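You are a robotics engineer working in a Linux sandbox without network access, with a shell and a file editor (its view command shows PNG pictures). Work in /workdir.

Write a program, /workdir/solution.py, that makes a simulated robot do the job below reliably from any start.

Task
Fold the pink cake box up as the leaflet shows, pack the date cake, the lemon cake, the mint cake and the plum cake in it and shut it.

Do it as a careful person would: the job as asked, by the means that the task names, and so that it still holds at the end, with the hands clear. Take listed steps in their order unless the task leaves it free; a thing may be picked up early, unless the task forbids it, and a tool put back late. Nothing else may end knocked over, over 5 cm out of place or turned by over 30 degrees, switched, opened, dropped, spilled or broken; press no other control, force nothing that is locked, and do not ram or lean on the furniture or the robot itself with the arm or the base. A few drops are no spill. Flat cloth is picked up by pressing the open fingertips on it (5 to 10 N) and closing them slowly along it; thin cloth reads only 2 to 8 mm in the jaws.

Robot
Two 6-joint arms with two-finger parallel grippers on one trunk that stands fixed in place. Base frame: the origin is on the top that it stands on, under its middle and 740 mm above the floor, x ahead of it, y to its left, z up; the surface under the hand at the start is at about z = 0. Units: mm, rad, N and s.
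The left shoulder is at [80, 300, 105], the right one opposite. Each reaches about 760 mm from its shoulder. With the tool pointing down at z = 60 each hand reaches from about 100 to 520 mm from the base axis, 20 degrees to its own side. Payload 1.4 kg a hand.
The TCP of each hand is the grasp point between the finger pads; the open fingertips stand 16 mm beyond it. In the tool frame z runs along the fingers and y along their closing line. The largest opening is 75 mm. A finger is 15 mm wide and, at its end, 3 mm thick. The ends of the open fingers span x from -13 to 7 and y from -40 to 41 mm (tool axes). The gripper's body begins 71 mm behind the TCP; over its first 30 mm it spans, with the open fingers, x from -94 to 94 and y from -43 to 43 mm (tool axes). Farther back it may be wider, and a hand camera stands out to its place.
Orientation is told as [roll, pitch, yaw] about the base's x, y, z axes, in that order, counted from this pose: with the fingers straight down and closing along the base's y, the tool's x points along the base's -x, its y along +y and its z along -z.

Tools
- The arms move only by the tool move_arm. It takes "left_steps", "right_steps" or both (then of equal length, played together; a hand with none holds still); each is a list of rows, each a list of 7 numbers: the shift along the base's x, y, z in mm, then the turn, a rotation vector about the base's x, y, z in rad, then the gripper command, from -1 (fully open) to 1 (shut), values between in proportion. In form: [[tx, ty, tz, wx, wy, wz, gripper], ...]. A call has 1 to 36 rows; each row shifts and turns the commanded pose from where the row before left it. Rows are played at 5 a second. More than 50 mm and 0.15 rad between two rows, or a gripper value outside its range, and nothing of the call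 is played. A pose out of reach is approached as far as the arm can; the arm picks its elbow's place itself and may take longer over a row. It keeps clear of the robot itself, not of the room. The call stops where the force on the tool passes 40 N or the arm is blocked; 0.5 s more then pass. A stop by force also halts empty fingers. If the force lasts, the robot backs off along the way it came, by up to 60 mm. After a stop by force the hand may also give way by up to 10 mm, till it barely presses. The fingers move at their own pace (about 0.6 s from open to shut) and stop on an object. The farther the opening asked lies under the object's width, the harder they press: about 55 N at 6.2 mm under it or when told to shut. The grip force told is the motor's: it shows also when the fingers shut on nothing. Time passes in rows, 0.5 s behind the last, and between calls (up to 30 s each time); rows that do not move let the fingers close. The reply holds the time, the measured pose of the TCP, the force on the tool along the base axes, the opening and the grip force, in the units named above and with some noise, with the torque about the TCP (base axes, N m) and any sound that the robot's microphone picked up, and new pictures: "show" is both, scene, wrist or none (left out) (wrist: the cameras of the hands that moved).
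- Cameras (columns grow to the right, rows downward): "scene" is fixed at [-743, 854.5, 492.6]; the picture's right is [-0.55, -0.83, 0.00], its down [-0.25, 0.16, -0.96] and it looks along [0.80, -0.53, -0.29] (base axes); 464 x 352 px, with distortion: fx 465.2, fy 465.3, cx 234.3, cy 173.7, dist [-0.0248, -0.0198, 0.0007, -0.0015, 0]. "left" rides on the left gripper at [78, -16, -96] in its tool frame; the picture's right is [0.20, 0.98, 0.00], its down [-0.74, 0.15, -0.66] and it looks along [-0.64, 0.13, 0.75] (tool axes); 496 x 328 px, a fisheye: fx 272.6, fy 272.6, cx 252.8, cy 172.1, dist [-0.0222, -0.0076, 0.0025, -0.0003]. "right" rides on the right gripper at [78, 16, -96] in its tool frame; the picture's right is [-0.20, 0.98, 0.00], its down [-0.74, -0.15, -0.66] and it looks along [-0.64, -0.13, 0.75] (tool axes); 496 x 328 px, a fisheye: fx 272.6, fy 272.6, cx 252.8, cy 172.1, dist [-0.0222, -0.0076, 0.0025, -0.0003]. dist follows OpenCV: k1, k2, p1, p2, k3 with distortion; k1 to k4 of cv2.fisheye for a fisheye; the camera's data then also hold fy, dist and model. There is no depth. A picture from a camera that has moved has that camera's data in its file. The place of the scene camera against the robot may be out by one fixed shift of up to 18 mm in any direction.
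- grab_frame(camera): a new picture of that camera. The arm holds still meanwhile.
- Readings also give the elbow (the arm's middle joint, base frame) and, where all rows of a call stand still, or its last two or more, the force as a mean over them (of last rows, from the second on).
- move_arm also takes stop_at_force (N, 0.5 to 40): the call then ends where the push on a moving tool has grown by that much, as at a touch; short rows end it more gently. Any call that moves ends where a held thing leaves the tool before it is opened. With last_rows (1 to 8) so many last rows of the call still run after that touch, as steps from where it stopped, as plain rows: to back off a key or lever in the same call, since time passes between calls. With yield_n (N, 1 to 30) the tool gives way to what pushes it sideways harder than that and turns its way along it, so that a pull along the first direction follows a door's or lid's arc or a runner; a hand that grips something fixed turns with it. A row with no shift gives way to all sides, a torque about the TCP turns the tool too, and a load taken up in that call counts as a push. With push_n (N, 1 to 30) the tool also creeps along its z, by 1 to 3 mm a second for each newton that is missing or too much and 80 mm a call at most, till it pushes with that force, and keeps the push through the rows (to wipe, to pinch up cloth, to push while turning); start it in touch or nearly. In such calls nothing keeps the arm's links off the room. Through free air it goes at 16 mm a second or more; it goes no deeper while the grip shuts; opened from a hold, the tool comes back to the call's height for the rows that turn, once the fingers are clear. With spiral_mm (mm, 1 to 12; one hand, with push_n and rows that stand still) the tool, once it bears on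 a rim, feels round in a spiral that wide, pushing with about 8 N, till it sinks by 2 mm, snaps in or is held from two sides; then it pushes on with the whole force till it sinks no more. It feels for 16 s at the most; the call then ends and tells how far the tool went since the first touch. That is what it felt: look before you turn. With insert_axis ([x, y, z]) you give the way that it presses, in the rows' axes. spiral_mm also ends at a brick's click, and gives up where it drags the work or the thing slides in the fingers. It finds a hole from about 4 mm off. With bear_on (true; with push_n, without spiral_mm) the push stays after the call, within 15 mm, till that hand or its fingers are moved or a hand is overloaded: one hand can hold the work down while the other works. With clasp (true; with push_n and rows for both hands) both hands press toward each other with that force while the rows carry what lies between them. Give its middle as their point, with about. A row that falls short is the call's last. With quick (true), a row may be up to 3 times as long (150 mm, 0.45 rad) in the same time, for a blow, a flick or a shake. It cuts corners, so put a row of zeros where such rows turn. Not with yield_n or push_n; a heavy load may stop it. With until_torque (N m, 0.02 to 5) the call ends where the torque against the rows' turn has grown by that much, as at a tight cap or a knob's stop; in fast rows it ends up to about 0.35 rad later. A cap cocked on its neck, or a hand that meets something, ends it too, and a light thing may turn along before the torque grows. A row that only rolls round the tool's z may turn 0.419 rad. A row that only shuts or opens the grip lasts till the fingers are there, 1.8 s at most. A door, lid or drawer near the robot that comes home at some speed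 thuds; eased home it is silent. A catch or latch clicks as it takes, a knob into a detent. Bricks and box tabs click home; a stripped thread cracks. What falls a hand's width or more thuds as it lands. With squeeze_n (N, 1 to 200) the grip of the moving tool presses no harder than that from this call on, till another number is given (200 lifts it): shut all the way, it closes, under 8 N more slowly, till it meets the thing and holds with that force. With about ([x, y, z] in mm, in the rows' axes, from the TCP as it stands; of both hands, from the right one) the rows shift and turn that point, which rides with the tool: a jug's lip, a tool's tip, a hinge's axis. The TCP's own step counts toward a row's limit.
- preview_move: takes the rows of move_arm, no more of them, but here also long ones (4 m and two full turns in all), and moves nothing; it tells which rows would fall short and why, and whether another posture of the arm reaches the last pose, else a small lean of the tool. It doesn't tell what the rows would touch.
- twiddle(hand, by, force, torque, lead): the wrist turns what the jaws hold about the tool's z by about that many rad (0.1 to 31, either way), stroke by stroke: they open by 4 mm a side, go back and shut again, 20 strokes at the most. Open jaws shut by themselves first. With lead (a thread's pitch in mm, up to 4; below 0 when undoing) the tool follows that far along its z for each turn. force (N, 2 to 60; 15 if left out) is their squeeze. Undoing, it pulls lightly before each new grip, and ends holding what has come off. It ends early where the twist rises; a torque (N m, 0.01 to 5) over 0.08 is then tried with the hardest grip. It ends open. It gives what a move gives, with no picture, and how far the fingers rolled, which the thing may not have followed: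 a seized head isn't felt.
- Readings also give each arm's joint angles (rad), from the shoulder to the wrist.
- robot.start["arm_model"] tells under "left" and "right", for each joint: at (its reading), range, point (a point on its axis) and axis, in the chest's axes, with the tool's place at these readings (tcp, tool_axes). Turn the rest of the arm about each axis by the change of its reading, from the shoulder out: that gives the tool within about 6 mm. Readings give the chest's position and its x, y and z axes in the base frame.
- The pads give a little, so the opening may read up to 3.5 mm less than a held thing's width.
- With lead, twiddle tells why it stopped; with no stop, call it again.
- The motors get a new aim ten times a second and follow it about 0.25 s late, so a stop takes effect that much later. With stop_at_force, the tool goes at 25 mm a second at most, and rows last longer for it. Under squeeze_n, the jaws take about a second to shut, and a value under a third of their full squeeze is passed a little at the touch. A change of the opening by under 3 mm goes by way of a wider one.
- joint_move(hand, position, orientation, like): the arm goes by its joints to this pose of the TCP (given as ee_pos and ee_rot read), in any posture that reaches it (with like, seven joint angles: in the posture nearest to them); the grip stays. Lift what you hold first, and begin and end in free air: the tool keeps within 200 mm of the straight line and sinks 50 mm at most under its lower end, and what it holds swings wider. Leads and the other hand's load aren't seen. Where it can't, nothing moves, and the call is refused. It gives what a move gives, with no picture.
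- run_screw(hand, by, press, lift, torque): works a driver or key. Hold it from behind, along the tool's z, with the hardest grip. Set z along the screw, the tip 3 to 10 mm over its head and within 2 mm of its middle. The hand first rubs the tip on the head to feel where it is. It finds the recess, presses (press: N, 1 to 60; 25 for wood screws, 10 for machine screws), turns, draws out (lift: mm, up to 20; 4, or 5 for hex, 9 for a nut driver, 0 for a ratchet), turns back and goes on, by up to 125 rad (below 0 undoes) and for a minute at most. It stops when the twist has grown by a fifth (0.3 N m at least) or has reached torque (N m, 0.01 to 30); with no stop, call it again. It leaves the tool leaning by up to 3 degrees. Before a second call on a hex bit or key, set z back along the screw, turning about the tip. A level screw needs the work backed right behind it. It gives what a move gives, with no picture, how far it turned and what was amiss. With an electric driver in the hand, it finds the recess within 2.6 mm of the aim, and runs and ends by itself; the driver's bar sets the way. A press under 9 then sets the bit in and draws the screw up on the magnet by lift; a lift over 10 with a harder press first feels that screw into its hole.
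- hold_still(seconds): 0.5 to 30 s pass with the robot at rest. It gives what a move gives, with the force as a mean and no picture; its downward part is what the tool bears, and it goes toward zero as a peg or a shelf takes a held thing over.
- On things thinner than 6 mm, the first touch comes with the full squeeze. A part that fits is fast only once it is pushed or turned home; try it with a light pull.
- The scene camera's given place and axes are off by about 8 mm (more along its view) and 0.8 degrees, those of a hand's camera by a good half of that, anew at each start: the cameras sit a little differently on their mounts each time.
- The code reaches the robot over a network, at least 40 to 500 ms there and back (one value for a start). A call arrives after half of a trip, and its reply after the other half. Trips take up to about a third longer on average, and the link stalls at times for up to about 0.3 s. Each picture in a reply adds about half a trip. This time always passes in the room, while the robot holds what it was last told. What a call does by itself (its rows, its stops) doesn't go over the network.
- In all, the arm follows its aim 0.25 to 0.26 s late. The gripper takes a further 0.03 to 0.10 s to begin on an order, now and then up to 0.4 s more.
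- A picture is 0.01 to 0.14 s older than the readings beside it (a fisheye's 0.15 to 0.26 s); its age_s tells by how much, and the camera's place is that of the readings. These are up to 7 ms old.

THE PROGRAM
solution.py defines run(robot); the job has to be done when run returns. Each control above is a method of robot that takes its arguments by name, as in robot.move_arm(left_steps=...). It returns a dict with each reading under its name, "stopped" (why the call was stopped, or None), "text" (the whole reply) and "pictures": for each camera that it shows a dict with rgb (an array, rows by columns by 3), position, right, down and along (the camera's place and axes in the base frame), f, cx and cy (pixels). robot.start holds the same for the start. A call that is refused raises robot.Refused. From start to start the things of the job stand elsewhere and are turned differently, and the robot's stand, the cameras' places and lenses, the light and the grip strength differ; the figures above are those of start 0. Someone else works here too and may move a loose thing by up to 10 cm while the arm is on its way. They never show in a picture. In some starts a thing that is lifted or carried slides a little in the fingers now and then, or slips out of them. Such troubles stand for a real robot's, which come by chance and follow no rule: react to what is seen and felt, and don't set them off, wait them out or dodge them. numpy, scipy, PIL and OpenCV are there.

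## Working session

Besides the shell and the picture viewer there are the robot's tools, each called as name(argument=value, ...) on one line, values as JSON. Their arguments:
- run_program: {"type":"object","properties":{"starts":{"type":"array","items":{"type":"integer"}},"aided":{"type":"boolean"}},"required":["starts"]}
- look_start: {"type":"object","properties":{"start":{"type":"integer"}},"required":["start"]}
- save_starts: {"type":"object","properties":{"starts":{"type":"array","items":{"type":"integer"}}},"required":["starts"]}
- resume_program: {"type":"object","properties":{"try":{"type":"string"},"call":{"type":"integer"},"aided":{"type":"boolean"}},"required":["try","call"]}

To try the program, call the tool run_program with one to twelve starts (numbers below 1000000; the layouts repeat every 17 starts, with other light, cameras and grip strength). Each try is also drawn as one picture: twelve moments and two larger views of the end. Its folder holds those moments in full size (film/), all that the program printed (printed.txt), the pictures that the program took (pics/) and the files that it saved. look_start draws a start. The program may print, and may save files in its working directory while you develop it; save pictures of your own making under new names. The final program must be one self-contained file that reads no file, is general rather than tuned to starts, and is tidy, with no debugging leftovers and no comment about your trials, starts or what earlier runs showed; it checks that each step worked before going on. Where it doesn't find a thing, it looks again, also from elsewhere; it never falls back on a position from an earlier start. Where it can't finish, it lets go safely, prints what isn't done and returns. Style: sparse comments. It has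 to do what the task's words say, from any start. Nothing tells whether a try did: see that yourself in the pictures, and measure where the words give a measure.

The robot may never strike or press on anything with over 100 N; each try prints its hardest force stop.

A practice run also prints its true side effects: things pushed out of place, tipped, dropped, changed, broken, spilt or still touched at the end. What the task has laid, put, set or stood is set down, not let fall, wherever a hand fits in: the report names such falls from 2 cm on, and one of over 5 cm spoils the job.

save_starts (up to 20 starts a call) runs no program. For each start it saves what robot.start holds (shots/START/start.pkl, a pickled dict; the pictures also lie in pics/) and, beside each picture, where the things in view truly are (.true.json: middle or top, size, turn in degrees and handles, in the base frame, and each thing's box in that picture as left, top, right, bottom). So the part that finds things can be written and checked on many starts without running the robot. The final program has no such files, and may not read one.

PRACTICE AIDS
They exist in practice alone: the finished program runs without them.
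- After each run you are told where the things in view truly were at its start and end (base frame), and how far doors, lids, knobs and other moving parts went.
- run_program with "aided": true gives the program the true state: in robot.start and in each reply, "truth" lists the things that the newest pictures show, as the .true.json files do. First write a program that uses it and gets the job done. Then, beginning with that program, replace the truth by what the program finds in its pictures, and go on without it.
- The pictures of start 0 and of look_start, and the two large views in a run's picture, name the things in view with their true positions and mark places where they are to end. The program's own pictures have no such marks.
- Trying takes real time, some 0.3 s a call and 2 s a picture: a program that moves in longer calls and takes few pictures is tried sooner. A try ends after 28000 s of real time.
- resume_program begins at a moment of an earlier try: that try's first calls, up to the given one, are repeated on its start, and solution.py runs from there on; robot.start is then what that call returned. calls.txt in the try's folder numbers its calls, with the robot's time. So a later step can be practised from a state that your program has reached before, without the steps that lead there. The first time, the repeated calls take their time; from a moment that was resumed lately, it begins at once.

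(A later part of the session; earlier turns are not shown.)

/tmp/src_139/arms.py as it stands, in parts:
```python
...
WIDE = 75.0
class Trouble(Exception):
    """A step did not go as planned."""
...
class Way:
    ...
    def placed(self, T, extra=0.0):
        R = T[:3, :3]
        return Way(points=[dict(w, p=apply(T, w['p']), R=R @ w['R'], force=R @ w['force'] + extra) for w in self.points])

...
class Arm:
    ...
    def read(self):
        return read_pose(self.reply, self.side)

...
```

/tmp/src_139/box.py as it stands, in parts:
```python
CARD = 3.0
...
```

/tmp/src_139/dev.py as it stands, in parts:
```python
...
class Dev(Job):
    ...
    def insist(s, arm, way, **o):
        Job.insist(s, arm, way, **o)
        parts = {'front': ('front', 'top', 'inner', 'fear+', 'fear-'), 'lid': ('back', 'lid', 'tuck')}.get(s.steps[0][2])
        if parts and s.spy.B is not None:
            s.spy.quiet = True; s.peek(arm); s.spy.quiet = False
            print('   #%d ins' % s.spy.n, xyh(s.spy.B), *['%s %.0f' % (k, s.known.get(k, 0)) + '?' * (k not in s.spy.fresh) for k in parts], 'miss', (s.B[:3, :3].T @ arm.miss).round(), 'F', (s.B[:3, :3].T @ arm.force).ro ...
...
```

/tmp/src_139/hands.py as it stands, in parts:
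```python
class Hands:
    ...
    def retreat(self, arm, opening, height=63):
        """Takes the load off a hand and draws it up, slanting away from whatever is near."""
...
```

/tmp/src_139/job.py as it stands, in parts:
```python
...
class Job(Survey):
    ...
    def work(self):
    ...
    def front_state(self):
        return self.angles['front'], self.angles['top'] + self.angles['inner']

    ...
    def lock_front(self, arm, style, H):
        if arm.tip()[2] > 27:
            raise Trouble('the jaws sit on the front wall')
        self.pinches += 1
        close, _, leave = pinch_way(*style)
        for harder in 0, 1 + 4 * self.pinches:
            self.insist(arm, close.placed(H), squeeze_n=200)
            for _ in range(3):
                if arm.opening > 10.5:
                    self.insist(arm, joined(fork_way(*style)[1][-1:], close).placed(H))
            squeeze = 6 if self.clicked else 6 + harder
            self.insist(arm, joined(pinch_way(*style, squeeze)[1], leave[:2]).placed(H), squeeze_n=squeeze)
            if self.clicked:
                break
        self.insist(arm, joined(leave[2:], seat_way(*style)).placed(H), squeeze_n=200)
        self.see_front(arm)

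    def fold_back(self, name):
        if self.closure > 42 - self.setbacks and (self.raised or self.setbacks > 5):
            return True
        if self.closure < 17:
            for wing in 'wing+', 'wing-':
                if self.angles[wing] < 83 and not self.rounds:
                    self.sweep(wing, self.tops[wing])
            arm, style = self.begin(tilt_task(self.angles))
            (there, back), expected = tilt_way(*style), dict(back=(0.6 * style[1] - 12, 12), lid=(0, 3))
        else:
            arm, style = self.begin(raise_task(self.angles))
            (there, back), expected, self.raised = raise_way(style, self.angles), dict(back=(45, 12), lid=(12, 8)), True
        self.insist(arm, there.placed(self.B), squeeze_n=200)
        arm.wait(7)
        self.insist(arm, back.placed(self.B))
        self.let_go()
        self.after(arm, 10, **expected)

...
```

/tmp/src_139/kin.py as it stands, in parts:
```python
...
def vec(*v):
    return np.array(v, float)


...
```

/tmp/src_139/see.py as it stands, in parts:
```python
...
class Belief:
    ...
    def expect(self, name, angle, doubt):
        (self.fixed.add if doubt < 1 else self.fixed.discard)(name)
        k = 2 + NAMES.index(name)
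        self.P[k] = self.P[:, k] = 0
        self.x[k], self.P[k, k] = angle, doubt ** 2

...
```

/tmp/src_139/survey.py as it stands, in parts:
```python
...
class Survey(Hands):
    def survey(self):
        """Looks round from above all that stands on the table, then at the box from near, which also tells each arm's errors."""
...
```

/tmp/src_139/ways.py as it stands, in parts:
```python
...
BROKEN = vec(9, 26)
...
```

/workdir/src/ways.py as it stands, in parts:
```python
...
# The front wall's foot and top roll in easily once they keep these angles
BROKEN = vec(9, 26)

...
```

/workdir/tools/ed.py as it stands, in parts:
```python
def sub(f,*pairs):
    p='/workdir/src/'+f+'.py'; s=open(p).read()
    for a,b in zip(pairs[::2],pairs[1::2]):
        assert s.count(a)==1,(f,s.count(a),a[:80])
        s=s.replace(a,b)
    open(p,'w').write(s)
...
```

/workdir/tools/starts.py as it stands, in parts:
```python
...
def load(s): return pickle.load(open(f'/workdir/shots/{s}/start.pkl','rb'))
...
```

```bash
cd /workdir && sed -n '160,400p' runs/139_start385/calls.txt | awk '{printf "%s:%d%s ", $1,$2,substr($4,1,1)} END {print ""}'; ls runs/139_start385/pics | grep png | sed 's/_left.png/l/;s/_right.png/r/' | tr '\n' ' '; cat runs/139_start385/pics/344_left.json; ls runs/139_start385
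cat > /tmp/sh.py <<'E'
import sys,glob,cv2,numpy as np,os
d,a,b=sys.argv[1],int(sys.argv[2]),int(sys.argv[3]); ims=[]
for f in sorted(glob.glob(f'/workdir/runs/{d}/pics/*.png')):
    n=int(os.path.basename(f).split('_')[0])
    if a<=n<=b:
        im=cv2.imread(f).astype(float); im=cv2.resize(np.clip(im*150/np.percentile(im.max(-1),70),0,255).astype(np.uint8),(372,246)); cv2.putText(im,os.path.basename(f)[:-4],(3,240),0,.5,(0,255,255),1); ims.append(im)
ims=ims[:20]
while len(ims)%4: ims.append(0*ims[0])
cv2.imwrite('/workdir/view/'+sys.argv[4]+'.png',np.vstack([np.hstack(ims[i:i+4]) for i in range(0,len(ims),4)]))
E
python3 /tmp/sh.py 139_start385 175 275 a; python3 /tmp/sh.py 139_start385 276 412 b
```

```text
160:479g 161:487m 162:488g 163:491m 164:492g 165:495m 166:497m 167:500m 168:502m 169:503g 170:509m 171:540h 172:542m 173:544m 174:546m 175:549m 176:551m 177:555m 178:560m 179:561m 180:568m 181:569g 182:573m 183:574g 184:577m 185:578g 186:581m 187:582g 188:589m 189:590g 190:596m 191:597g 192:605m 193:607m 194:609m 195:610m 196:612m 197:612g 198:620m 199:620g 200:629m 201:630g 202:634m 203:634g 204:641m 205:642g 206:651m 207:652g 208:661m 209:663m 210:664m 211:666m 212:667m 213:667g 214:675m 215:676g 216:683m 217:684g 218:692m 219:693g 220:701m 221:702g 222:709m 223:710g 224:718m 225:720m 226:721m 227:723m 228:724m 229:725g 230:732m 231:733g 232:741m 233:742g 234:750m 235:751g 236:759m 237:760g 238:768m 239:769g 240:775m 241:779m 242:780m 243:781g 244:784m 245:785g 246:788m 247:788g 248:792m 249:793g 250:801m 251:802g 252:810m 253:810g 254:818m 255:820m 256:823m 257:824m 258:825m 259:826g 260:836m 261:837g 262:846m 263:846g 264:850m 265:851g 266:858m 267:858g 268:866m 269:867g 270:875m 271:877m 272:878m 273:881m 274:882m 275:883g 276:887m 277:888g 278:892m 279:893g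 280:897m 281:897g 282:905m 283:905g 284:913m 285:914g 286:921m 287:922m 288:924m 289:925m 290:926m 291:927g 292:934m 293:934g 294:942m 295:943g 296:949m 297:950g 298:957m 299:958g 300:965m 301:965g 302:972m 303:975m 304:979m 305:979g 306:982m 307:983g 308:987m 309:988g 310:992m 311:993g 312:1000m 313:1005m 314:1035h 315:1038m 316:1040m 317:1042m 318:1045m 319:1047m 320:1049m 321:1050m 322:1053m 323:1055m 324:1057m 325:1059m 326:1060m 327:1061g 328:1065m 329:1066g 330:1069m 331:1069g 332:1073m 333:1073g 334:1082m 335:1083g 336:1085m 337:1086g 338:1093m 339:1095m 340:1097m 341:1099m 342:1100m 343:1100g 344:1108m 345:1109g 346:1116m 347:1117g 348:1124m 349:1125g 350:1132m 351:1133g 352:1141m 353:1142g 354:1151m 355:1153m 356:1154m 357:1156m 358:1157m 359:1158g 360:1168m 361:1168g 362:1172m 363:1172g 364:1178m 365:1178g 366:1182m 367:1183g 368:1191m 369:1194m 370:1196m 371:1197g 372:1200m 373:1200g 374:1203m 375:1204g 376:1208m 377:1208g 378:1217m 379:1218g 380:1226m 381:1230m 382:1261h 383:1263m 384:1265m 385:1267m 386:1270m 387:1272m 388:1274m 389:1276m 390:1278m 391:1280m 392:1282m 393:1285m 394:1286m 
000l 000r 000_scene.png 005l 007l 010l 012l 015l 017r 020r 023r 025r 028r 033l 035l 040r 043r 047l 050l 056l 062l 067l 073l 081l 083l 088l 091l 093l 099r 104r 106r 112r 118r 130r 137l 142l 147l 152l 159l 164l 167l 170l 175r 181r 187l 192l 196l 199l 201l 206l 220l 223l 225l 227l 229l 231l 238l 240l 242l 244l 247l 249l 255l 258l 260l 262l 264l 266l 273l 275l 277l 279l 282l 284l 288l 290l 292l 294l 297l 299l 305l 307l 310l 312l 314l 316l 322l 324l 327l 329l 331l 333l 339l 341l 344l 346l 348l 350l 354l 356l 358l 361l 378l 380l 382l 384l 386l 388l 395l 397l 399l 401l 403l 405l 411l 414l 416l 418l 420l 424l 426l 428l 430l 432l {"position": [154.3, 293.8, 187.5], "right": [-0.3041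, 0.9489, -0.084], "down": [0.5655, 0.2508, 0.7857], "along": [0.7667, 0.1914, -0.6128], "f": 272.6, "cx": 252.8, "cy": 172.1, "fy": 272.6, "dist": [-0.0222, -0.0076, 0.0025, -0.0003], "model": "fisheye", "age_s": 0.184}calls.txt
film
film.png
pics
printed.txt
solution.py
```

View /workdir/view/a.png

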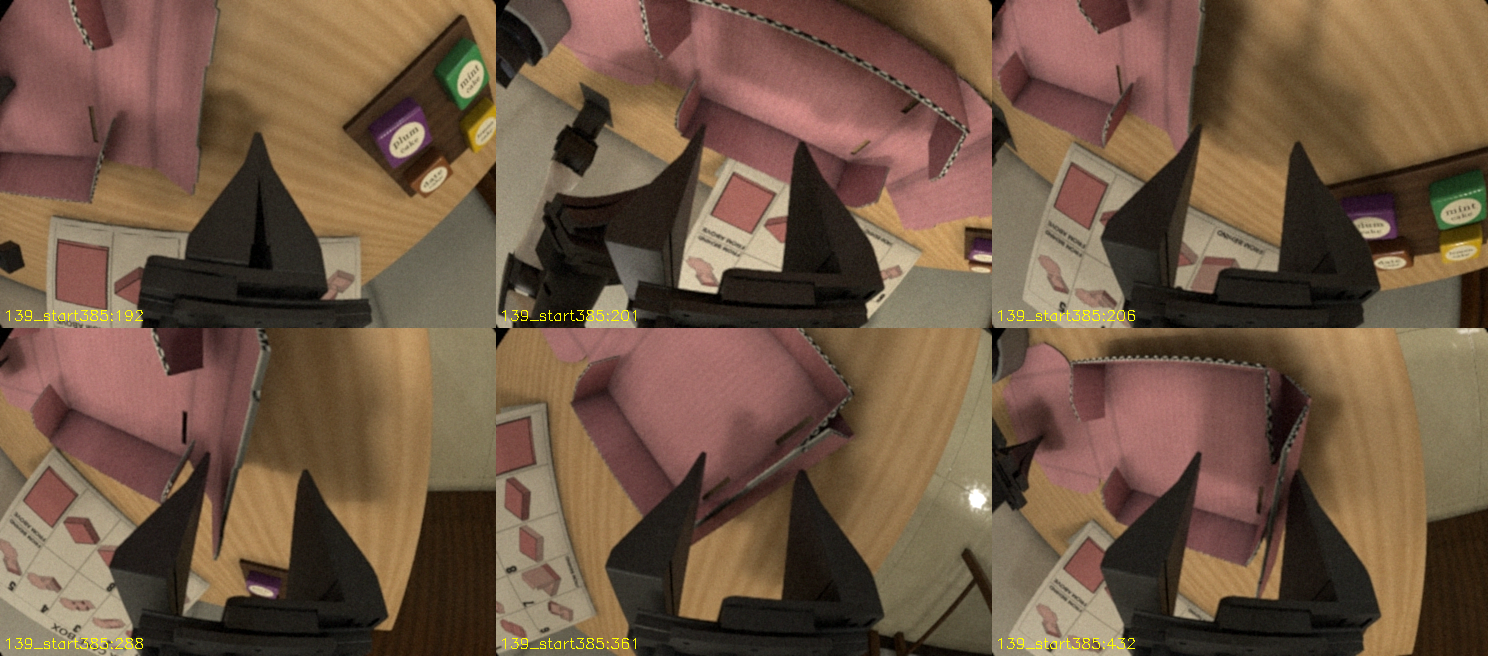

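View /workdir/view/b.png

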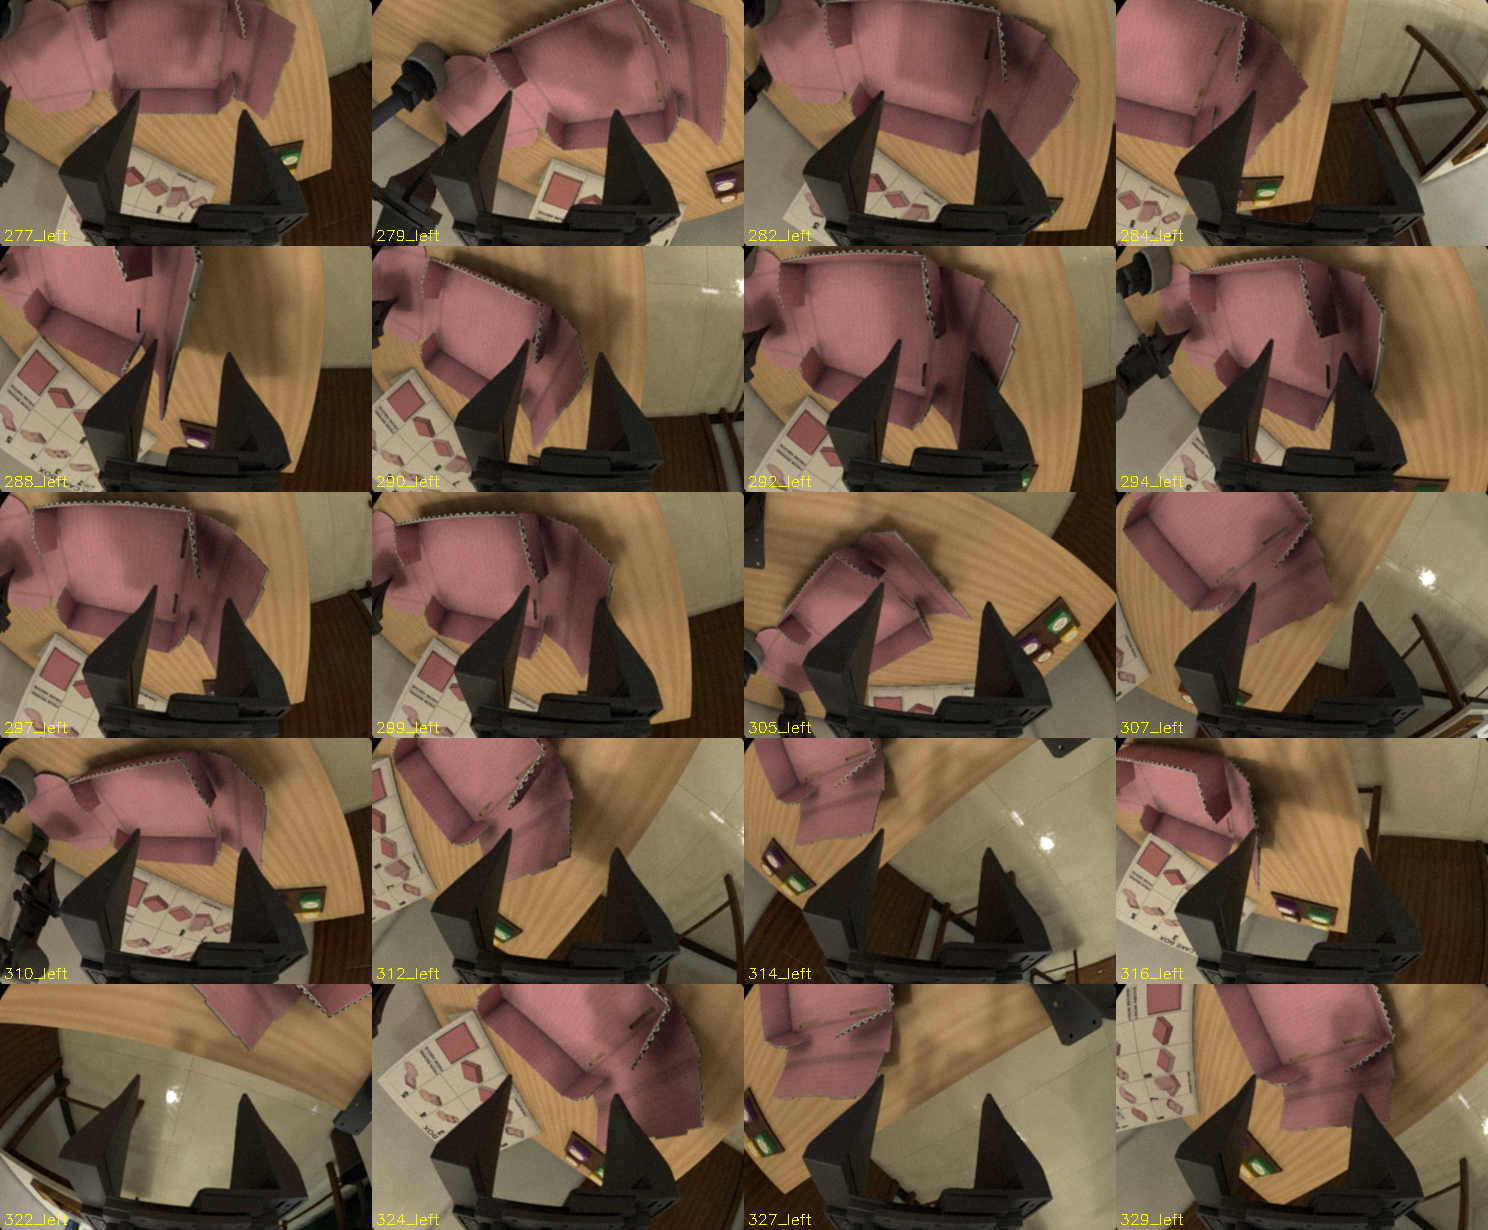

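```bash
cd /workdir; cat src/t1.py; cmp solution.py /tmp/solution_139.py && echo same; grep -n "truth" src/dev.py | head; cat > /tmp/sh2.py <<'E'
import sys,glob,cv2,numpy as np,os
ims=[]
for a in sys.argv[2:]:
    d,n=a.split(':'); f=glob.glob(f'/workdir/runs/{d}/pics/{int(n):03d}_*.png')[0]
    im=cv2.imread(f).astype(float); im=cv2.resize(np.clip(im*150/np.percentile(im.max(-1),70),0,255).astype(np.uint8),(496,328)); cv2.putText(im,a,(3,320),0,.5,(0,255,255),1); ims.append(im)
while len(ims)%3: ims.append(0*ims[0])
cv2.imwrite('/workdir/view/'+sys.argv[1]+'.png',np.vstack([np.hstack(ims[i:i+3]) for i in range(0,len(ims),3)]))
E
python3 /tmp/sh2.py a 139_start385:{192,201,206,288,361,432}; grep -h -A3 "plan roll_front" runs/138_start*/printed.txt | cut -c1-100 | head -70; grep -h "front .*top" runs/138_start*/printed.txt | cut -c1-100 | head -40
```

```text
def main(d):
    d.survey()
    print('survey', xyh(d.room.leaflet), xyh(d.room.board), [(t['centre'][:2], t['yaw']) for k, t in d.spy.things.items() if k in ('cake box leaflet', 'cake board')])
    d.work()
    print('END all done')
same
9:    """wraps the robot: logs calls, keeps the truth"""
12:        if s.start.get('time', 1) > 0: s.start = dict(s.start if 'left_ee_pos' in s.start else robot.hold_still(seconds=0.5), pictures=pickle.load(open('/workdir/shots/1/start.pkl', 'rb'))['pictures'], truth=[])
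20:            extra = [l for l in r['text'].split('\n') if not l.startswith(('right_', 'left_', 'chest', 'time', 'left joints', 'right joints', 'stops so far')) and 'picture' not in l.lower() and not l.startswith(('truth', 'truly'))]
27:        for t in r.get('truth', []):
37:        if o and not s.quiet: print('   #%d truth' % s.n, ', '.join(o))
  plan roll_front 6s (295,167,23) left 0 -30 17 hold [-56.  -0.]
   #215 see l 0.86 h0.3 (295,168,23)
   #217 see l 0.77 h0.6 (293,165,23) front 26~2 top 46~2
   #227 heard: click, click
--
  plan roll_front 4s (243,147,12) left 0 -30 16 hold [-28. -26.]
   #220 see l 0.85 h0.3 (244,146,12)
   #222 see l 0.77 h0.6 (244,144,12) front 28~2 top 45~2
   #229 heard: click, click
--
  plan roll_front 7s (248,141,13) left 0 -30 19 hold [-28.   0.]
   #285 see l 0.77 h0.3 (250,141,14)
   #288 see l 0.80 h0.5 (249,141,14) front 28~1 top 43~2
   #295 heard: click, click
--
  plan roll_front 4s (265,117,12) left 0 -30 13 hold [-28. -26.]
   #202 see l 0.82 h0.4 (265,118,12)
   #205 see l 0.78 h0.6 (264,115,12) front 27~2 top 45~2
   #213 heard: click, click
--
  plan roll_front 5s (255,131,13) left 0 -30 12 hold [-28. -26.]
   #222 see l 0.82 h0.3 (255,130,14)
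   #225 see l 0.79 h0.6 (255,130,14) front 27~2 top 46~2
   #232 heard: click, click
--
  plan roll_front 0s (219,211,28) left 0 -15 10 hold [  0. -26.]
   #278 see l 0.80 h0.4 (218,210,28)
   #281 see l 0.75 h0.6 (216,208,28) front 28~2 top 42~2
   #292 heard: click, click stopped in row 8 (left hand): the force on the tool passed its limit at 
--
  plan roll_front 0s (235,127,37) left 0 -15 24 hold [-165.  -48.]
   #168 see l 0.80 h0.4 (235,126,37)
   #177 heard: click, click
   #181 see l 0.72 h0.7 (235,126,36) front 87~2
--
  plan roll_front 6s (250,110,7) left 0 -30 12 hold [-28. -26.]
   #221 see l 0.79 h0.3 (255,104,7)
   #224 see l 0.81 h0.6 (255,104,8) front 27~2 top 45~2
   #233 heard: click, click
--
  plan roll_front 0s (284,-92,-66) right 1 -15 24 hold [-190.  -16.]
   #205 see r 0.78 h0.5 (285,-91,-66)
   #213 heard: click, click
   #216 see r 0.75 h0.6 (284,-95,-65) front 92~2
--
  plan roll_front 0s (299,139,37) left 0 -15 23 hold [-216.  -16.]
   #159 see l 0.83 h0.5 (299,139,37)
   #168 heard: click, click
   #172 see l 0.80 h0.5 (301,139,37) front 91~2
--
  plan roll_front 3s (261,121,15) left 0 -30 12 hold [-28. -26.]
   #209 see l 0.85 h0.3 (262,121,15)
   #212 see l 0.80 h0.6 (262,120,15) front 29~2 top 41~2
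   #219 heard: click, click
--
  plan roll_front 0s (219,94,23) left 0 -15 17 hold [-28. -26.]
   #185 see l 0.79 h0.4 (219,93,23)
   #187 see l 0.80 h0.7 (218,88,23) front 23~2 top 42~3
   #195 stopped in row 4 (left hand): the held thing left the tool
--
  plan roll_front 0s (223,95,23) left 0 -15 23 hold [-165.  -48.]
   #208 see l 0.78 h0.5 (223,94,23)
   #211 stopped in row 4 (left hand): the held thing left the tool
   #218 heard: click, click
   #193 see l 0.87 h0.5 (330,137,-1) front 1~1 top 41~2
   #217 see l 0.77 h0.6 (293,165,23) front 26~2 top 46~2
   #201 see l 0.77 h0.5 (271,125,-11) front -1~1 top 29~2
   #206 see l 0.78 h0.4 (270,125,-10) front 2~1 top 40~2
   #222 see l 0.77 h0.6 (244,144,12) front 28~2 top 45~2
   #262 see l 0.79 h0.4 (311,146,-7) front 0~1 top 35~2
   #288 see l 0.80 h0.5 (249,141,14) front 28~1 top 43~2
   #186 see l 0.85 h0.5 (316,94,2) front 1~2 top 35~2
   #205 see l 0.78 h0.6 (264,115,12) front 27~2 top 45~2
   #203 see l 0.80 h0.5 (358,105,12) front 0~1 top 41~2
   #225 see l 0.79 h0.6 (255,130,14) front 27~2 top 46~2
   #272 see l 0.80 h0.5 (219,211,28) front 1~1 top 31~2
   #281 see l 0.75 h0.6 (216,208,28) front 28~2 top 42~2
   #163 see l 0.78 h0.5 (235,127,37) front 16~1 top 34~2
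   #207 see l 0.77 h0.4 (281,44,-12) front -0~1 top 40~2
   #224 see l 0.81 h0.6 (255,104,8) front 27~2 top 45~2
   #200 see r 0.78 h0.5 (284,-92,-66) front 15~1 top 32~2
   #154 see l 0.79 h0.5 (299,139,37) front 9~1 top 37~2
   #193 see l 0.77 h0.5 (273,97,15) front 1~1 top 32~2
   #212 see l 0.80 h0.6 (262,120,15) front 29~2 top 41~2
   #180 see l 0.84 h0.5 (219,94,23) front 2~1 top 33~2
   #187 see l 0.80 h0.7 (218,88,23) front 23~2 top 42~3
```

View /workdir/view/a.png

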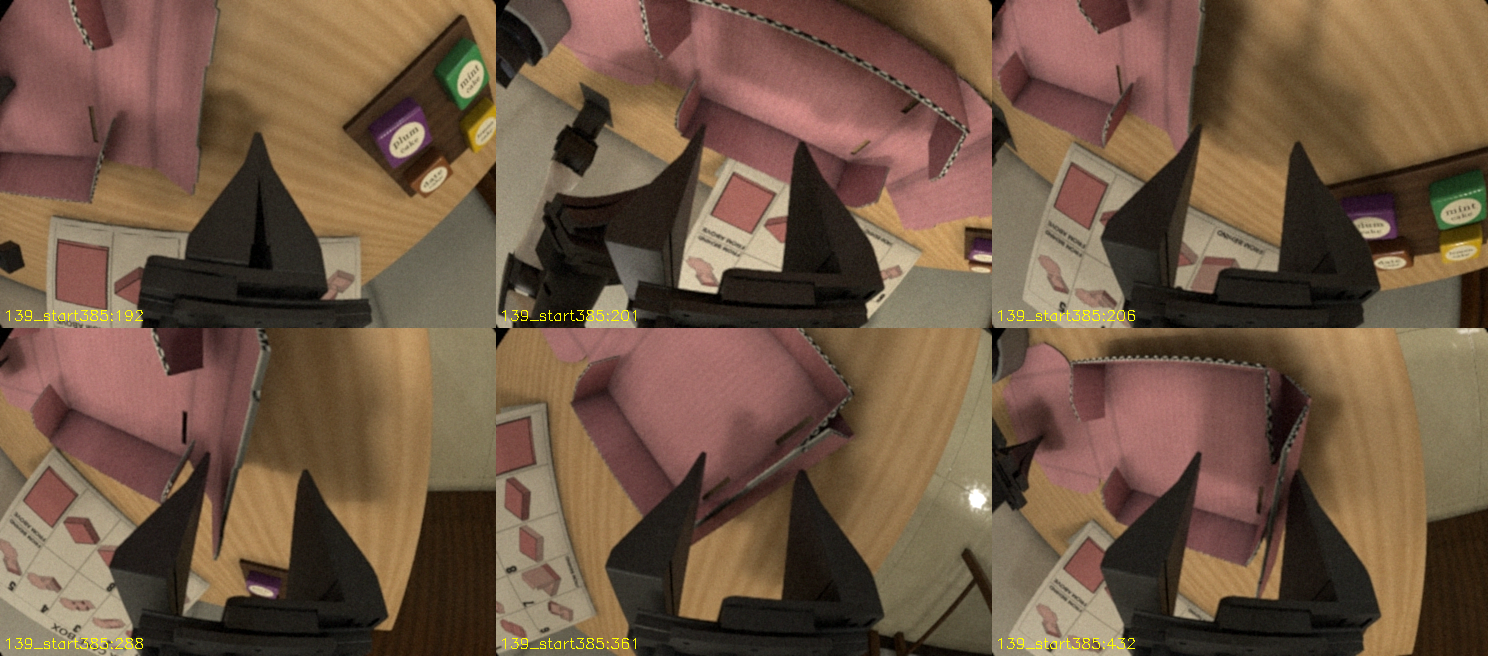

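```bash
cd /workdir && cat > /tmp/op.py <<'E'
import pickle,glob
for f in sorted(glob.glob('/workdir/runs/13[28]_start*/log.pkl')):
    try: L=pickle.load(open(f,'rb'))
    except Exception as e: print(f,e); continue
    for i,e in enumerate(L):
        if e['call']=='hold_still' and e['kw'].get('seconds')==30:
            h='left' if 'left_steps' in L[i-1]['kw'] else 'right'
            print(f[14:26],' '.join('%.0f/%.1f%s'%(x[h+'_ee_pos'][2]-16,x[h+'_opening'],'c'*x['text'].count('click')) for x in L[i:i+9] if h+'_opening' in x))
E
timeout 60 python3 /tmp/op.py
```

```text
132_start340 47/37.6 46/34.4 39/52.0 38/39.4 36/51.8 20/35.9 5/28.3 9/8.4 6/30.0cc
132_start342 45/37.2 21/34.1 3/29.5 14/8.6 4/29.9cc 58/6.8 86/6.8 86/6.8
132_start343 41/37.8 16/33.6 1/29.8 12/8.6 2/29.6 12/8.4cc 2/29.4 58/5.2 82/5.2
132_start344 49/37.6 28/34.4 15/29.9 22/8.5 17/30.1 29/8.6cc 18/30.2 63/5.2 100/5.2
132_start345 42/37.6 17/34.6 1/29.7 11/8.6 2/29.7 10/8.6 2/9.2cc 2/9.2 2/30.0
132_start346 45/37.3 17/33.9 6/29.8 6/29.8 5/29.9 14/8.5 6/29.6 15/8.5 6/29.8cc
132_start348 42/37.2 14/34.5 3/30.9 3/32.9 107/55.9 107/55.9 136/55.9 136/55.9
132_start348 37/37.4 11/34.5 2/30.1 10/8.5 3/29.5 15/8.5 3/9.3cc 3/9.3 3/30.1
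132_start350 42/37.1 16/34.2 4/29.6 10/8.3 7/29.6 18/8.7 7/30.1cc 57/5.6 85/5.6
132_start351 41/37.1 49/34.3 40/52.0 16/39.6 8/30.1 17/8.5 10/30.1cc 63/6.1 89/6.1
132_start353 40/37.8 16/34.1 2/29.9 14/8.6 107/34.1 107/34.1 107/34.1 92/34.1
132_start354 44/37.8 18/33.5 4/30.0 10/8.6 5/29.6 14/8.6cc 6/9.4 107/34.3 107/34.3
132_start355 44/37.4 16/34.0 4/29.8 4/29.8 3/29.9 12/8.5 4/29.6 13/8.5cc 4/30.3
138_start341 45/37.0 42/34.0 36/51.6 15/39.1 3/29.9 9/8.4 4/29.9 14/8.6cc 5/29.4
138_start347 41/37.2 16/34.2 1/29.7 6/8.4 2/29.7cc 55/6.3 83/6.3 120/6.3
138_start349 38/37.3 10/33.7 -1/30.0 3/8.2 0/30.0cc 50/5.9 79/5.9 111/5.9
138_start352 43/37.1 16/34.3 4/29.6 7/8.5 6/29.9 14/8.5cc 6/30.3 57/6.8 85/6.8
138_start356 41/37.6 7/34.0 -2/30.0 1/8.2 -2/30.0cc 47/6.9 74/6.9 94/6.9
138_start357 46/37.2 50/33.8 44/52.1 45/38.9 39/52.3 24/36.5 4/28.1 11/8.4 5/20.4cc
138_start362 45/37.8 39/34.0 33/52.2 15/39.3 1/30.0 10/8.6 2/29.3 11/8.6cc 2/30.2
138_start368 41/37.1 49/33.9 40/52.3 16/38.6 8/30.0 11/8.6 10/30.0cc 61/6.6 92/6.6
138_start370 41/37.4 29/32.5 1/30.2 14/8.7 3/29.4 12/8.6 2/30.0cc 57/6.7 83/6.7
138_start371 42/37.8 41/34.2 34/52.5 17/39.4 3/29.8 14/8.6 5/29.4 13/8.6cc 4/29.4
138_start372 42/37.1 18/33.9 3/30.1 6/8.3 4/30.1cc 57/7.0 86/7.0 155/7.0
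138_start374 48/37.7 50/34.2 43/51.9 41/38.9 36/52.2 40/34.5 40/32.5 21/36.0 6/28.1
138_start374 40/37.4 42/32.5 42/28.1 17/34.2 4/29.9 15/8.7 5/29.3 16/8.4 5/29.9cc
```

```bash
cd /workdir && cat > /tmp/e.py <<'E'
exec(open('/workdir/tools/ed.py').read())
sub('ways',"BROKEN = vec(9, 26)","BROKEN = vec(14, 26)")
sub('job',"""            self.insist(arm, close.placed(H), squeeze_n=200)
            for _ in range(3):""","""            self.insist(arm, close.placed(H), squeeze_n=200)
            self.check_doubled(arm)
            for _ in range(3):""",
"""    def fold_back(self, name):""","""    def check_doubled(self, arm):
        \"\"\"Jaws that have shut on one layer of card let the wall spring back.\"\"\"
        if arm.opening < 2 * CARD:
            self.pinches = 0
            self.retreat(arm, WIDE, 115)
            for part, sprung in ('front', 47), ('top', 28), ('inner', 0):
                self.belief.expect(part, sprung, 15)
            raise Trouble('the inner wall has not rolled over')

    def fold_back(self, name):""")
E
grep -c check_doubled src/job.py; python3 /tmp/e.py; grep -n "^CARD\|CARD =" src/*.py; cat > src/t4.py <<'E'

def main(d):
    d.survey()
    real = d.roll_front
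    def first():
        d.roll_front = real
        BROKEN[0] = -9 if d.front_state()[0] < 7 else 20
        print('TEST', d.front_state(), BROKEN)
        try:
            real()
        finally:
            BROKEN[0] = 14
    d.roll_front = first
    d.steps = d.steps[:7]
    d.work()
    print('END front done')
E
tools/b.sh t4
```

```text
0
src/box.py:3:CARD = 3.0
```

run_program(starts=[385,371,372,374], aided=true)

```text
start 385: the program ran to its end; ended at 86 s after 32 calls; force stops 0; side effects: none; picture: runs/140_start385/film.png
truly, at the start (base frame, mm): pink cake box middle [267.0, 225.0, 2.0], turned 101.0 degrees; date cake middle [712.0, 123.0, 20.0], turned 78.0 degrees; pink cake box inside top [265.0, 225.0, 3.0], turned 101.0 degrees; lemon cake middle [737.0, 210.0, 20.0], turned 74.0 degrees; mint cake middle [650.0, 235.0, 20.0], turned 78.0 degrees; plum cake middle [625.0, 149.0, 20.0], turned 66.0 degrees; pink cake box wall top middle [402.0, 251.0, 2.0], turned to -0.0 degrees (shut 90.0, open 0.0); pink cake box inner wall middle [429.0, 256.0, 2.0], turned to 0.0 degrees (shut 90.0, open 0.0); pink cake box front wall middle [375.0, 246.0, 2.0], turned to -0.0 degrees (shut 90.0, open 0.0); pink cake box right front ear middle [357.0, 350.0, 2.0], turned to -0.0 degrees (shut 90.0, open 0.0); pink cake box left front ear middle [397.0, 143.0, 2.0], turned to -0.0 degrees (shut 90.0, open 0.0); pink cake box right side middle [247.0, 329.0, 2.0], turned to 0.0 degrees (shut 90.0, open 0.0); cake box leaflet middle [533.0, -152.0, 133.0], turned -170.0 degrees; pink cake box left side middle [286.0, 122.0, 2.0], turned to 0.0 degrees (shut 90.0, open 0.0); pink cake box back wall middle [158.0, 205.0, 2.0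], turned to -0.0 degrees (shut 90.0, open 0.0); pink cake box right back ear middle [139.0, 308.0, 2.0], turned to 0.0 degrees (shut 90.0, open 0.0)
truly, at the end (base frame, mm): pink cake box middle [267.0, 225.0, 2.0], turned 101.0 degrees; date cake middle [712.0, 123.0, 20.0], turned 78.0 degrees; pink cake box inside top [265.0, 225.0, 3.0], turned 101.0 degrees; lemon cake middle [737.0, 210.0, 20.0], turned 74.0 degrees; mint cake middle [650.0, 235.0, 20.0], turned 78.0 degrees; plum cake middle [625.0, 149.0, 20.0], turned 66.0 degrees; pink cake box back wall middle [158.0, 205.0, 2.0], turned to -0.0 degrees (shut 90.0, open 0.0); pink cake box left back ear middle [178.0, 101.0, 2.0], turned to 0.0 degrees (shut 90.0, open 0.0); pink cake box right back ear middle [139.0, 308.0, 2.0], turned to 0.0 degrees (shut 90.0, open 0.0); pink cake box left side middle [286.0, 122.0, 2.0], turned to 0.0 degrees (shut 90.0, open 0.0); pink cake box lid middle [54.0, 185.0, 2.0], turned to 0.0 degrees (shut 90.0, open 0.0); pink cake box right side middle [247.0, 329.0, 2.0], turned to 0.0 degrees (shut 90.0, open 0.0); pink cake box left lid wing middle [69.0, 90.0, 2.0], turned to 0.0 degrees (shut 90.0, open 0.0); pink cake box right lid wing middle [33.0, 278.0, 2.0], turned to 0.0 degrees (shut 90.0, open 0.0); pink cake box front wall middle [375.0, 246.0, 2.0], turned to -0.0 degrees (shut 90.0, open 0.0); pink cake box left front ear middle [397.0, 143.0, 2.0], turned to -0.0 degrees (shut 90.0, open 0.0)
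truly, parts that move: pink cake box wall top turns from 90 (shut) to 0 (open) degrees: -0 at the start, -0 to -0 on the way, -0 at the end; pink cake box inner wall turns from 90 (shut) to 0 (open) degrees: 0 at the start, 0 to 0 on the way, 0 at the end; pink cake box front wall turns from 90 (shut) to 0 (open) degrees: -0 at the start, -0 to -0 on the way, -0 at the end; pink cake box right front ear turns from 90 (shut) to 0 (open) degrees: -0 at the start, -0 to -0 on the way, -0 at the end; pink cake box left front ear turns from 90 (shut) to 0 (open) degrees: -0 at the start, -0 to -0 on the way, -0 at the end; pink cake box right side turns from 90 (shut) to 0 (open) degrees: 0 at the start, 0 to 0 on the way, 0 at the end; pink cake box left side turns from 90 (shut) to 0 (open) degrees: 0 at the start, 0 to 0 on the way, 0 at the end; pink cake box back wall turns from 90 (shut) to 0 (open) degrees: -0 at the start, -0 to -0 on the way, -0 at the end

start 371: the program ran to its end; ended at 87 s after 32 calls; force stops 0; side effects: none; picture: runs/140_start371/film.png
truly, at the start (base frame, mm): pink cake box middle [296.0, 135.0, 2.0], turned 127.0 degrees; date cake middle [734.0, 243.0, 20.0], turned 161.0 degrees; pink cake box inside top [294.0, 134.0, 3.0], turned 127.0 degrees; lemon cake middle [651.0, 278.0, 20.0], turned 157.0 degrees; mint cake middle [616.0, 195.0, 20.0], turned 161.0 degrees; plum cake middle [699.0, 160.0, 20.0], turned 149.0 degrees; pink cake box inner wall middle [428.0, 234.0, 2.0], turned to 0.0 degrees (shut 90.0, open 0.0); pink cake box right front ear middle [322.0, 287.0, 2.0], turned to -0.0 degrees (shut 90.0, open 0.0); pink cake box wall top middle [406.0, 218.0, 2.0], turned to -0.0 degrees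 (shut 90.0, open 0.0); pink cake box front wall middle [384.0, 202.0, 2.0], turned to -0.0 degrees (shut 90.0, open 0.0); pink cake box right side middle [232.0, 220.0, 2.0], turned to 0.0 degrees (shut 90.0, open 0.0); pink cake box left front ear middle [449.0, 118.0, 2.0], turned to -0.0 degrees (shut 90.0, open 0.0); cake box leaflet middle [608.0, -163.0, 133.0], turned -170.0 degrees; pink cake box left side middle [359.0, 51.0, 2.0], turned to 0.0 degrees (shut 90.0, open 0.0); cake board middle [675.0, 219.0, 5.0], turned 157.0 degrees; pink cake box right back ear middle [144.0, 153.0, 2.0], turned to 0.0 degrees (shut 90.0, open 0.0)
truly, at the end (base frame, mm): pink cake box middle [296.0, 135.0, 2.0], turned 127.0 degrees; date cake middle [734.0, 243.0, 20.0], turned 161.0 degrees; pink cake box inside top [294.0, 134.0, 3.0], turned 127.0 degrees; lemon cake middle [651.0, 278.0, 20.0], turned 157.0 degrees; mint cake middle [616.0, 195.0, 20.0], turned 161.0 degrees; plum cake middle [699.0, 160.0, 20.0], turned 149.0 degrees; pink cake box back wall middle [207.0, 69.0, 2.0], turned to -0.0 degrees (shut 90.0, open 0.0); pink cake box right back ear middle [144.0, 153.0, 2.0], turned to 0.0 degrees (shut 90.0, open 0.0); pink cake box left back ear middle [271.0, -15.0, 2.0], turned to 0.0 degrees (shut 90.0, open 0.0); pink cake box lid middle [123.0, 5.0, 2.0], turned to 0.0 degrees (shut 90.0, open 0.0); pink cake box right side middle [232.0, 220.0, 2.0], turned to 0.0 degrees (shut 90.0, open 0.0); pink cake box left side middle [359.0, 51.0, 2.0], turned to 0.0 degrees (shut 90.0, open 0.0); pink cake box right lid wing middle [63.0, 80.0, 2.0], turned to 0.0 degrees (shut 90.0, open 0.0); pink cake box left lid wing middle [177.0, -73.0, 2.0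], turned to 0.0 degrees (shut 90.0, open 0.0); pink cake box front wall middle [384.0, 202.0, 2.0], turned to -0.0 degrees (shut 90.0, open 0.0); pink cake box right front ear middle [322.0, 287.0, 2.0], turned to -0.0 degrees (shut 90.0, open 0.0)
truly, parts that move: pink cake box inner wall turns from 90 (shut) to 0 (open) degrees: 0 at the start, 0 to 0 on the way, 0 at the end; pink cake box right front ear turns from 90 (shut) to 0 (open) degrees: -0 at the start, -0 to -0 on the way, -0 at the end; pink cake box wall top turns from 90 (shut) to 0 (open) degrees: -0 at the start, -0 to -0 on the way, -0 at the end; pink cake box front wall turns from 90 (shut) to 0 (open) degrees: -0 at the start, -0 to -0 on the way, -0 at the end; pink cake box right side turns from 90 (shut) to 0 (open) degrees: 0 at the start, 0 to 0 on the way, 0 at the end; pink cake box left front ear turns from 90 (shut) to 0 (open) degrees: -0 at the start, -0 to -0 on the way, -0 at the end; pink cake box left side turns from 90 (shut) to 0 (open) degrees: 0 at the start, 0 to 0 on the way, 0 at the end; pink cake box right back ear turns from 90 (shut) to 0 (open) degrees: 0 at the start, 0 to 0 on the way, 0 at the end

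start 372: the program ran to its end; ended at 88 s after 32 calls; force stops 0; side effects: none; picture: runs/140_start372/film.png
truly, at the start (base frame, mm): pink cake box middle [299.0, 209.0, 2.0], turned 99.0 degrees; date cake middle [778.0, 272.0, 20.0], turned -173.0 degrees; pink cake box inside top [298.0, 209.0, 3.0], turned 99.0 degrees; lemon cake middle [688.0, 267.0, 20.0], turned -177.0 degrees; mint cake middle [692.0, 177.0, 20.0], turned -173.0 degrees; plum cake middle [782.0, 182.0, 20.0], turned 175.0 degrees; pink cake box right front ear middle [394.0, 331.0, 2.0], turned to -0.0 degrees (shut 90.0, open 0.0); pink cake box front wall middle [409.0, 226.0, 2.0], turned to -0.0 degrees (shut 90.0, open 0.0); pink cake box wall top middle [436.0, 231.0, 2.0], turned to -0.0 degrees (shut 90.0, open 0.0); pink cake box inner wall middle [462.0, 235.0, 2.0], turned to 0.0 degrees (shut 90.0, open 0.0); pink cake box right side middle [283.0, 313.0, 2.0], turned to 0.0 degrees (shut 90.0, open 0.0); pink cake box left front ear middle [427.0, 122.0, 2.0], turned to -0.0 degrees (shut 90.0, open 0.0); pink cake box left side middle [316.0, 105.0, 2.0], turned to 0.0 degrees (shut 90.0, open 0.0); pink cake box right back ear middle [174.0, 296.0, 2.0], turned to 0.0 degrees (shut 90.0, open 0.0); pink cake box back wall middle [190.0, 191.0, 2.0], turned to -0.0 degrees (shut 90.0, open 0.0); pink cake box left back ear middle [207.0, 87.0, 2.0], turned to 0.0 degrees (shut 90.0, open 0.0)
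truly, at the end (base frame, mm): pink cake box middle [299.0, 209.0, 2.0], turned 99.0 degrees; date cake middle [778.0, 272.0, 20.0], turned -173.0 degrees; pink cake box inside top [298.0, 209.0, 3.0], turned 99.0 degrees; lemon cake middle [688.0, 267.0, 20.0], turned -177.0 degrees; mint cake middle [692.0, 177.0, 20.0], turned -173.0 degrees; plum cake middle [782.0, 182.0, 20.0], turned 175.0 degrees; pink cake box back wall middle [190.0, 191.0, 2.0], turned to -0.0 degrees (shut 90.0, open 0.0); pink cake box right back ear middle [174.0, 296.0, 2.0], turned to 0.0 degrees (shut 90.0, open 0.0); pink cake box left back ear middle [207.0, 87.0, 2.0], turned to 0.0 degrees (shut 90.0, open 0.0); pink cake box lid middle [86.0, 175.0, 2.0], turned to 0.0 degrees (shut 90.0, open 0.0); pink cake box right side middle [283.0, 313.0, 2.0], turned to 0.0 degrees (shut 90.0, open 0.0); pink cake box left side middle [316.0, 105.0, 2.0], turned to 0.0 degrees (shut 90.0, open 0.0); pink cake box right lid wing middle [68.0, 269.0, 2.0], turned to 0.0 degrees (shut 90.0, open 0.0); pink cake box left lid wing middle [98.0, 80.0, 2.0], turned to 0.0 degrees (shut 90.0, open 0.0); pink cake box front wall middle [409.0, 226.0, 2.0], turned to -0.0 degrees (shut 90.0, open 0.0); pink cake box wall top middle [436.0, 231.0, 2.0], turned to -0.0 degrees (shut 90.0, open 0.0)
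truly, parts that move: pink cake box right front ear turns from 90 (shut) to 0 (open) degrees: -0 at the start, -0 to -0 on the way, -0 at the end; pink cake box front wall turns from 90 (shut) to 0 (open) degrees: -0 at the start, -0 to -0 on the way, -0 at the end; pink cake box wall top turns from 90 (shut) to 0 (open) degrees: -0 at the start, -0 to -0 on the way, -0 at the end; pink cake box inner wall turns from 90 (shut) to 0 (open) degrees: 0 at the start, 0 to 0 on the way, 0 at the end; pink cake box right side turns from 90 (shut) to 0 (open) degrees: 0 at the start, 0 to 0 on the way, 0 at the end; pink cake box left front ear turns from 90 (shut) to 0 (open) degrees: -0 at the start, -0 to -0 on the way, -0 at the end; pink cake box left side turns from 90 (shut) to 0 (open) degrees: 0 at the start, 0 to 0 on the way, 0 at the end; pink cake box right back ear turns from 90 (shut) to 0 (open) degrees: 0 at the start, 0 to 0 on the way, 0 at the end

start 374: the program ran to its end; ended at 81 s after 32 calls; force stops 0; side effects: none; picture: runs/140_start374/film.png
truly, at the start (base frame, mm): pink cake box middle [216.0, 151.0, 2.0], turned 114.0 degrees; date cake middle [523.0, 265.0, 20.0], turned -136.0 degrees; pink cake box inside top [214.0, 151.0, 3.0], turned 114.0 degrees; lemon cake middle [455.0, 206.0, 20.0], turned -140.0 degrees; mint cake middle [513.0, 138.0, 20.0], turned -136.0 degrees; plum cake middle [582.0, 196.0, 20.0], turned -148.0 degrees; pink cake box inner wall middle [366.0, 219.0, 2.0], turned to 0.0 degrees (shut 90.0, open 0.0); cake box leaflet middle [375.0, -181.0, 133.0], turned 167.0 degrees; pink cake box wall top middle [342.0, 208.0, 2.0], turned to -0.0 degrees (shut 90.0, open 0.0);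 pink cake box right front ear middle [275.0, 294.0, 2.0], turned to -0.0 degrees (shut 90.0, open 0.0); pink cake box front wall middle [317.0, 197.0, 2.0], turned to -0.0 degrees (shut 90.0, open 0.0); cake board middle [518.0, 201.0, 5.0], turned -140.0 degrees; pink cake box left front ear middle [362.0, 102.0, 2.0], turned to -0.0 degrees (shut 90.0, open 0.0); pink cake box right side middle [172.0, 248.0, 2.0], turned to 0.0 degrees (shut 90.0, open 0.0); pink cake box left side middle [259.0, 55.0, 2.0], turned to 0.0 degrees (shut 90.0, open 0.0); pink cake box right back ear middle [72.0, 202.0, 2.0], turned to 0.0 degrees (shut 90.0, open 0.0)
truly, at the end (base frame, mm): pink cake box middle [216.0, 151.0, 2.0], turned 114.0 degrees; date cake middle [523.0, 265.0, 20.0], turned -136.0 degrees; pink cake box inside top [214.0, 151.0, 3.0], turned 114.0 degrees; lemon cake middle [455.0, 206.0, 20.0], turned -140.0 degrees; mint cake middle [513.0, 138.0, 20.0], turned -136.0 degrees; plum cake middle [582.0, 196.0, 20.0], turned -148.0 degrees; pink cake box back wall middle [115.0, 106.0, 2.0], turned to -0.0 degrees (shut 90.0, open 0.0); pink cake box left back ear middle [159.0, 10.0, 2.0], turned to 0.0 degrees (shut 90.0, open 0.0); pink cake box right back ear middle [72.0, 202.0, 2.0], turned to 0.0 degrees (shut 90.0, open 0.0); pink cake box left side middle [259.0, 55.0, 2.0], turned to 0.0 degrees (shut 90.0, open 0.0); pink cake box lid middle [19.0, 62.0, 2.0], turned to 0.0 degrees (shut 90.0, open 0.0); pink cake box right side middle [172.0, 248.0, 2.0], turned to 0.0 degrees (shut 90.0, open 0.0); pink cake box left lid wing middle [55.0, -26.0, 2.0], turned to 0.0 degrees (shut 90.0, open 0.0); pink cake box right lid wing middle [-24.0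, 148.0, 2.0], turned to 0.0 degrees (shut 90.0, open 0.0); pink cake box front wall middle [317.0, 197.0, 2.0], turned to -0.0 degrees (shut 90.0, open 0.0); pink cake box left front ear middle [362.0, 102.0, 2.0], turned to -0.0 degrees (shut 90.0, open 0.0)
truly, parts that move: pink cake box inner wall turns from 90 (shut) to 0 (open) degrees: 0 at the start, 0 to 0 on the way, 0 at the end; pink cake box wall top turns from 90 (shut) to 0 (open) degrees: -0 at the start, -0 to -0 on the way, -0 at the end; pink cake box right front ear turns from 90 (shut) to 0 (open) degrees: -0 at the start, -0 to -0 on the way, -0 at the end; pink cake box front wall turns from 90 (shut) to 0 (open) degrees: -0 at the start, -0 to -0 on the way, -0 at the end; pink cake box left front ear turns from 90 (shut) to 0 (open) degrees: -0 at the start, -0 to -0 on the way, -0 at the end; pink cake box right side turns from 90 (shut) to 0 (open) degrees: 0 at the start, 0 to 0 on the way, 0 at the end; pink cake box left side turns from 90 (shut) to 0 (open) degrees: 0 at the start, 0 to 0 on the way, 0 at the end; pink cake box right back ear turns from 90 (shut) to 0 (open) degrees: 0 at the start, 0 to 0 on the way, 0 at the end
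```

```bash
cd /workdir; for s in 385 371 372 374; do echo "== $s"; grep -B4 -A75 TEST runs/140_start$s/printed.txt | cut -c1-190; done
```

```text
== 385
== 371
== 372
== 374
```

```bash
cd /workdir && tail -8 runs/140_start385/printed.txt | cut -c1-200; sed -n '40,200p' src/dev.py | grep -n "class \|roll_front\|pickle\|def " | cut -c1-260
```

```text
   #32 see r 0.86 h0.2 (267,225,11) d(-1,-0,-0.1)
END  if k != 'belief'}), left=len(s.steps),
                       ~~~~~~~~~~~~^^^^^^^^^^^^^^^^^^^^^^^^^^^^^^^^^^^^^^^^^^^^^^^^^^^^^^^^^^^^^^^^^^^^^^^^^^^^^^^^^^^^^^^^^^^^^^^^^^^^^^^^^^^^^^^^^^^^^^^^^^^^^^^^^^^^^^^^^^^^^^^^^^^^^^^^^^^^^^^^^^^^^
                            arms={h: {k: v for k, v in a.__dict__.items() if k not in ('robot', 'other', 'belief', 'view', 'rest')} for h, a in s.arms.items()}))
                            ^^^^^^^^^^^^^^^^^^^^^^^^^^^^^^^^^^^^^^^^^^^^^^^^^^^^^^^^^^^^^^^^^^^^^^^^^^^^^^^^^^^^^^^^^^^^^^^^^^^^^^^^^^^^^^^^^^^^^^^^^^^^^^^^^^^^^
AttributeError: Can't get local object 'main.<locals>.first'

                                                                                                                                                                                                        
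1:    def __init__(s, robot):
7:    def peek(s, *cams):
9:    def snap(s, arm):
15:    def see(s, arm, *names):
19:    def report(s, sight, share):
25:    def arrange(s, task):
27:    def achieve(s, step, name):
28:        def logged(s, name):
35:    def insist(s, arm, way, **o):
41:    def recover(s, name):
44:    def note_cake(s, name, C, *a):
47:    def find_board(s, guess):
50:    def carry(s, name, side, place, pick, drop):
52:    def note(s, tag, plan):
54:    def mark(s, tag):
56:        s.spy.marks[tag] = pickle.dumps(dict(n=s.spy.n, known=dict(s.known), things=dict(s.spy.things), B=s.spy.B, holding=s.holding and s.holding.side, belief=s.belief.__dict__, own=dict(own, room={k: v for k, v in s.room.__dict__.items() if k != 'belief'}
58:    def resume(s, run, tag):
59:        m = pickle.loads(pickle.load(open(f'/workdir/runs/{run}/marks.pkl', 'rb'))[tag])
64:    def rep(s, arm, H, tag=''):
67:    def stepwise(s, arm, way, H, cuts=None, cams=None):
74:def _logged_update(b, sight):
75:    prior = pickle.dumps(b.__dict__); share = _update(b, sight)
77:        sight.entry['keep'].update(prior=prior, post=pickle.dumps(b.__dict__), share=share, names=D.names); D.report(sight, share)
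79:def _logged_stir(b, shift, B=None, creases=0.0):
85:def plan_push(room, side, cost):
90:def run(robot):
95:        pickle.dump(d.spy.log, open('log.pkl', 'wb')); pickle.dump(d.spy.marks, open('marks.pkl', 'wb')); print(' ' * 3000)
97:def watch(d):
99:    def logged(arm, way, **o):
```

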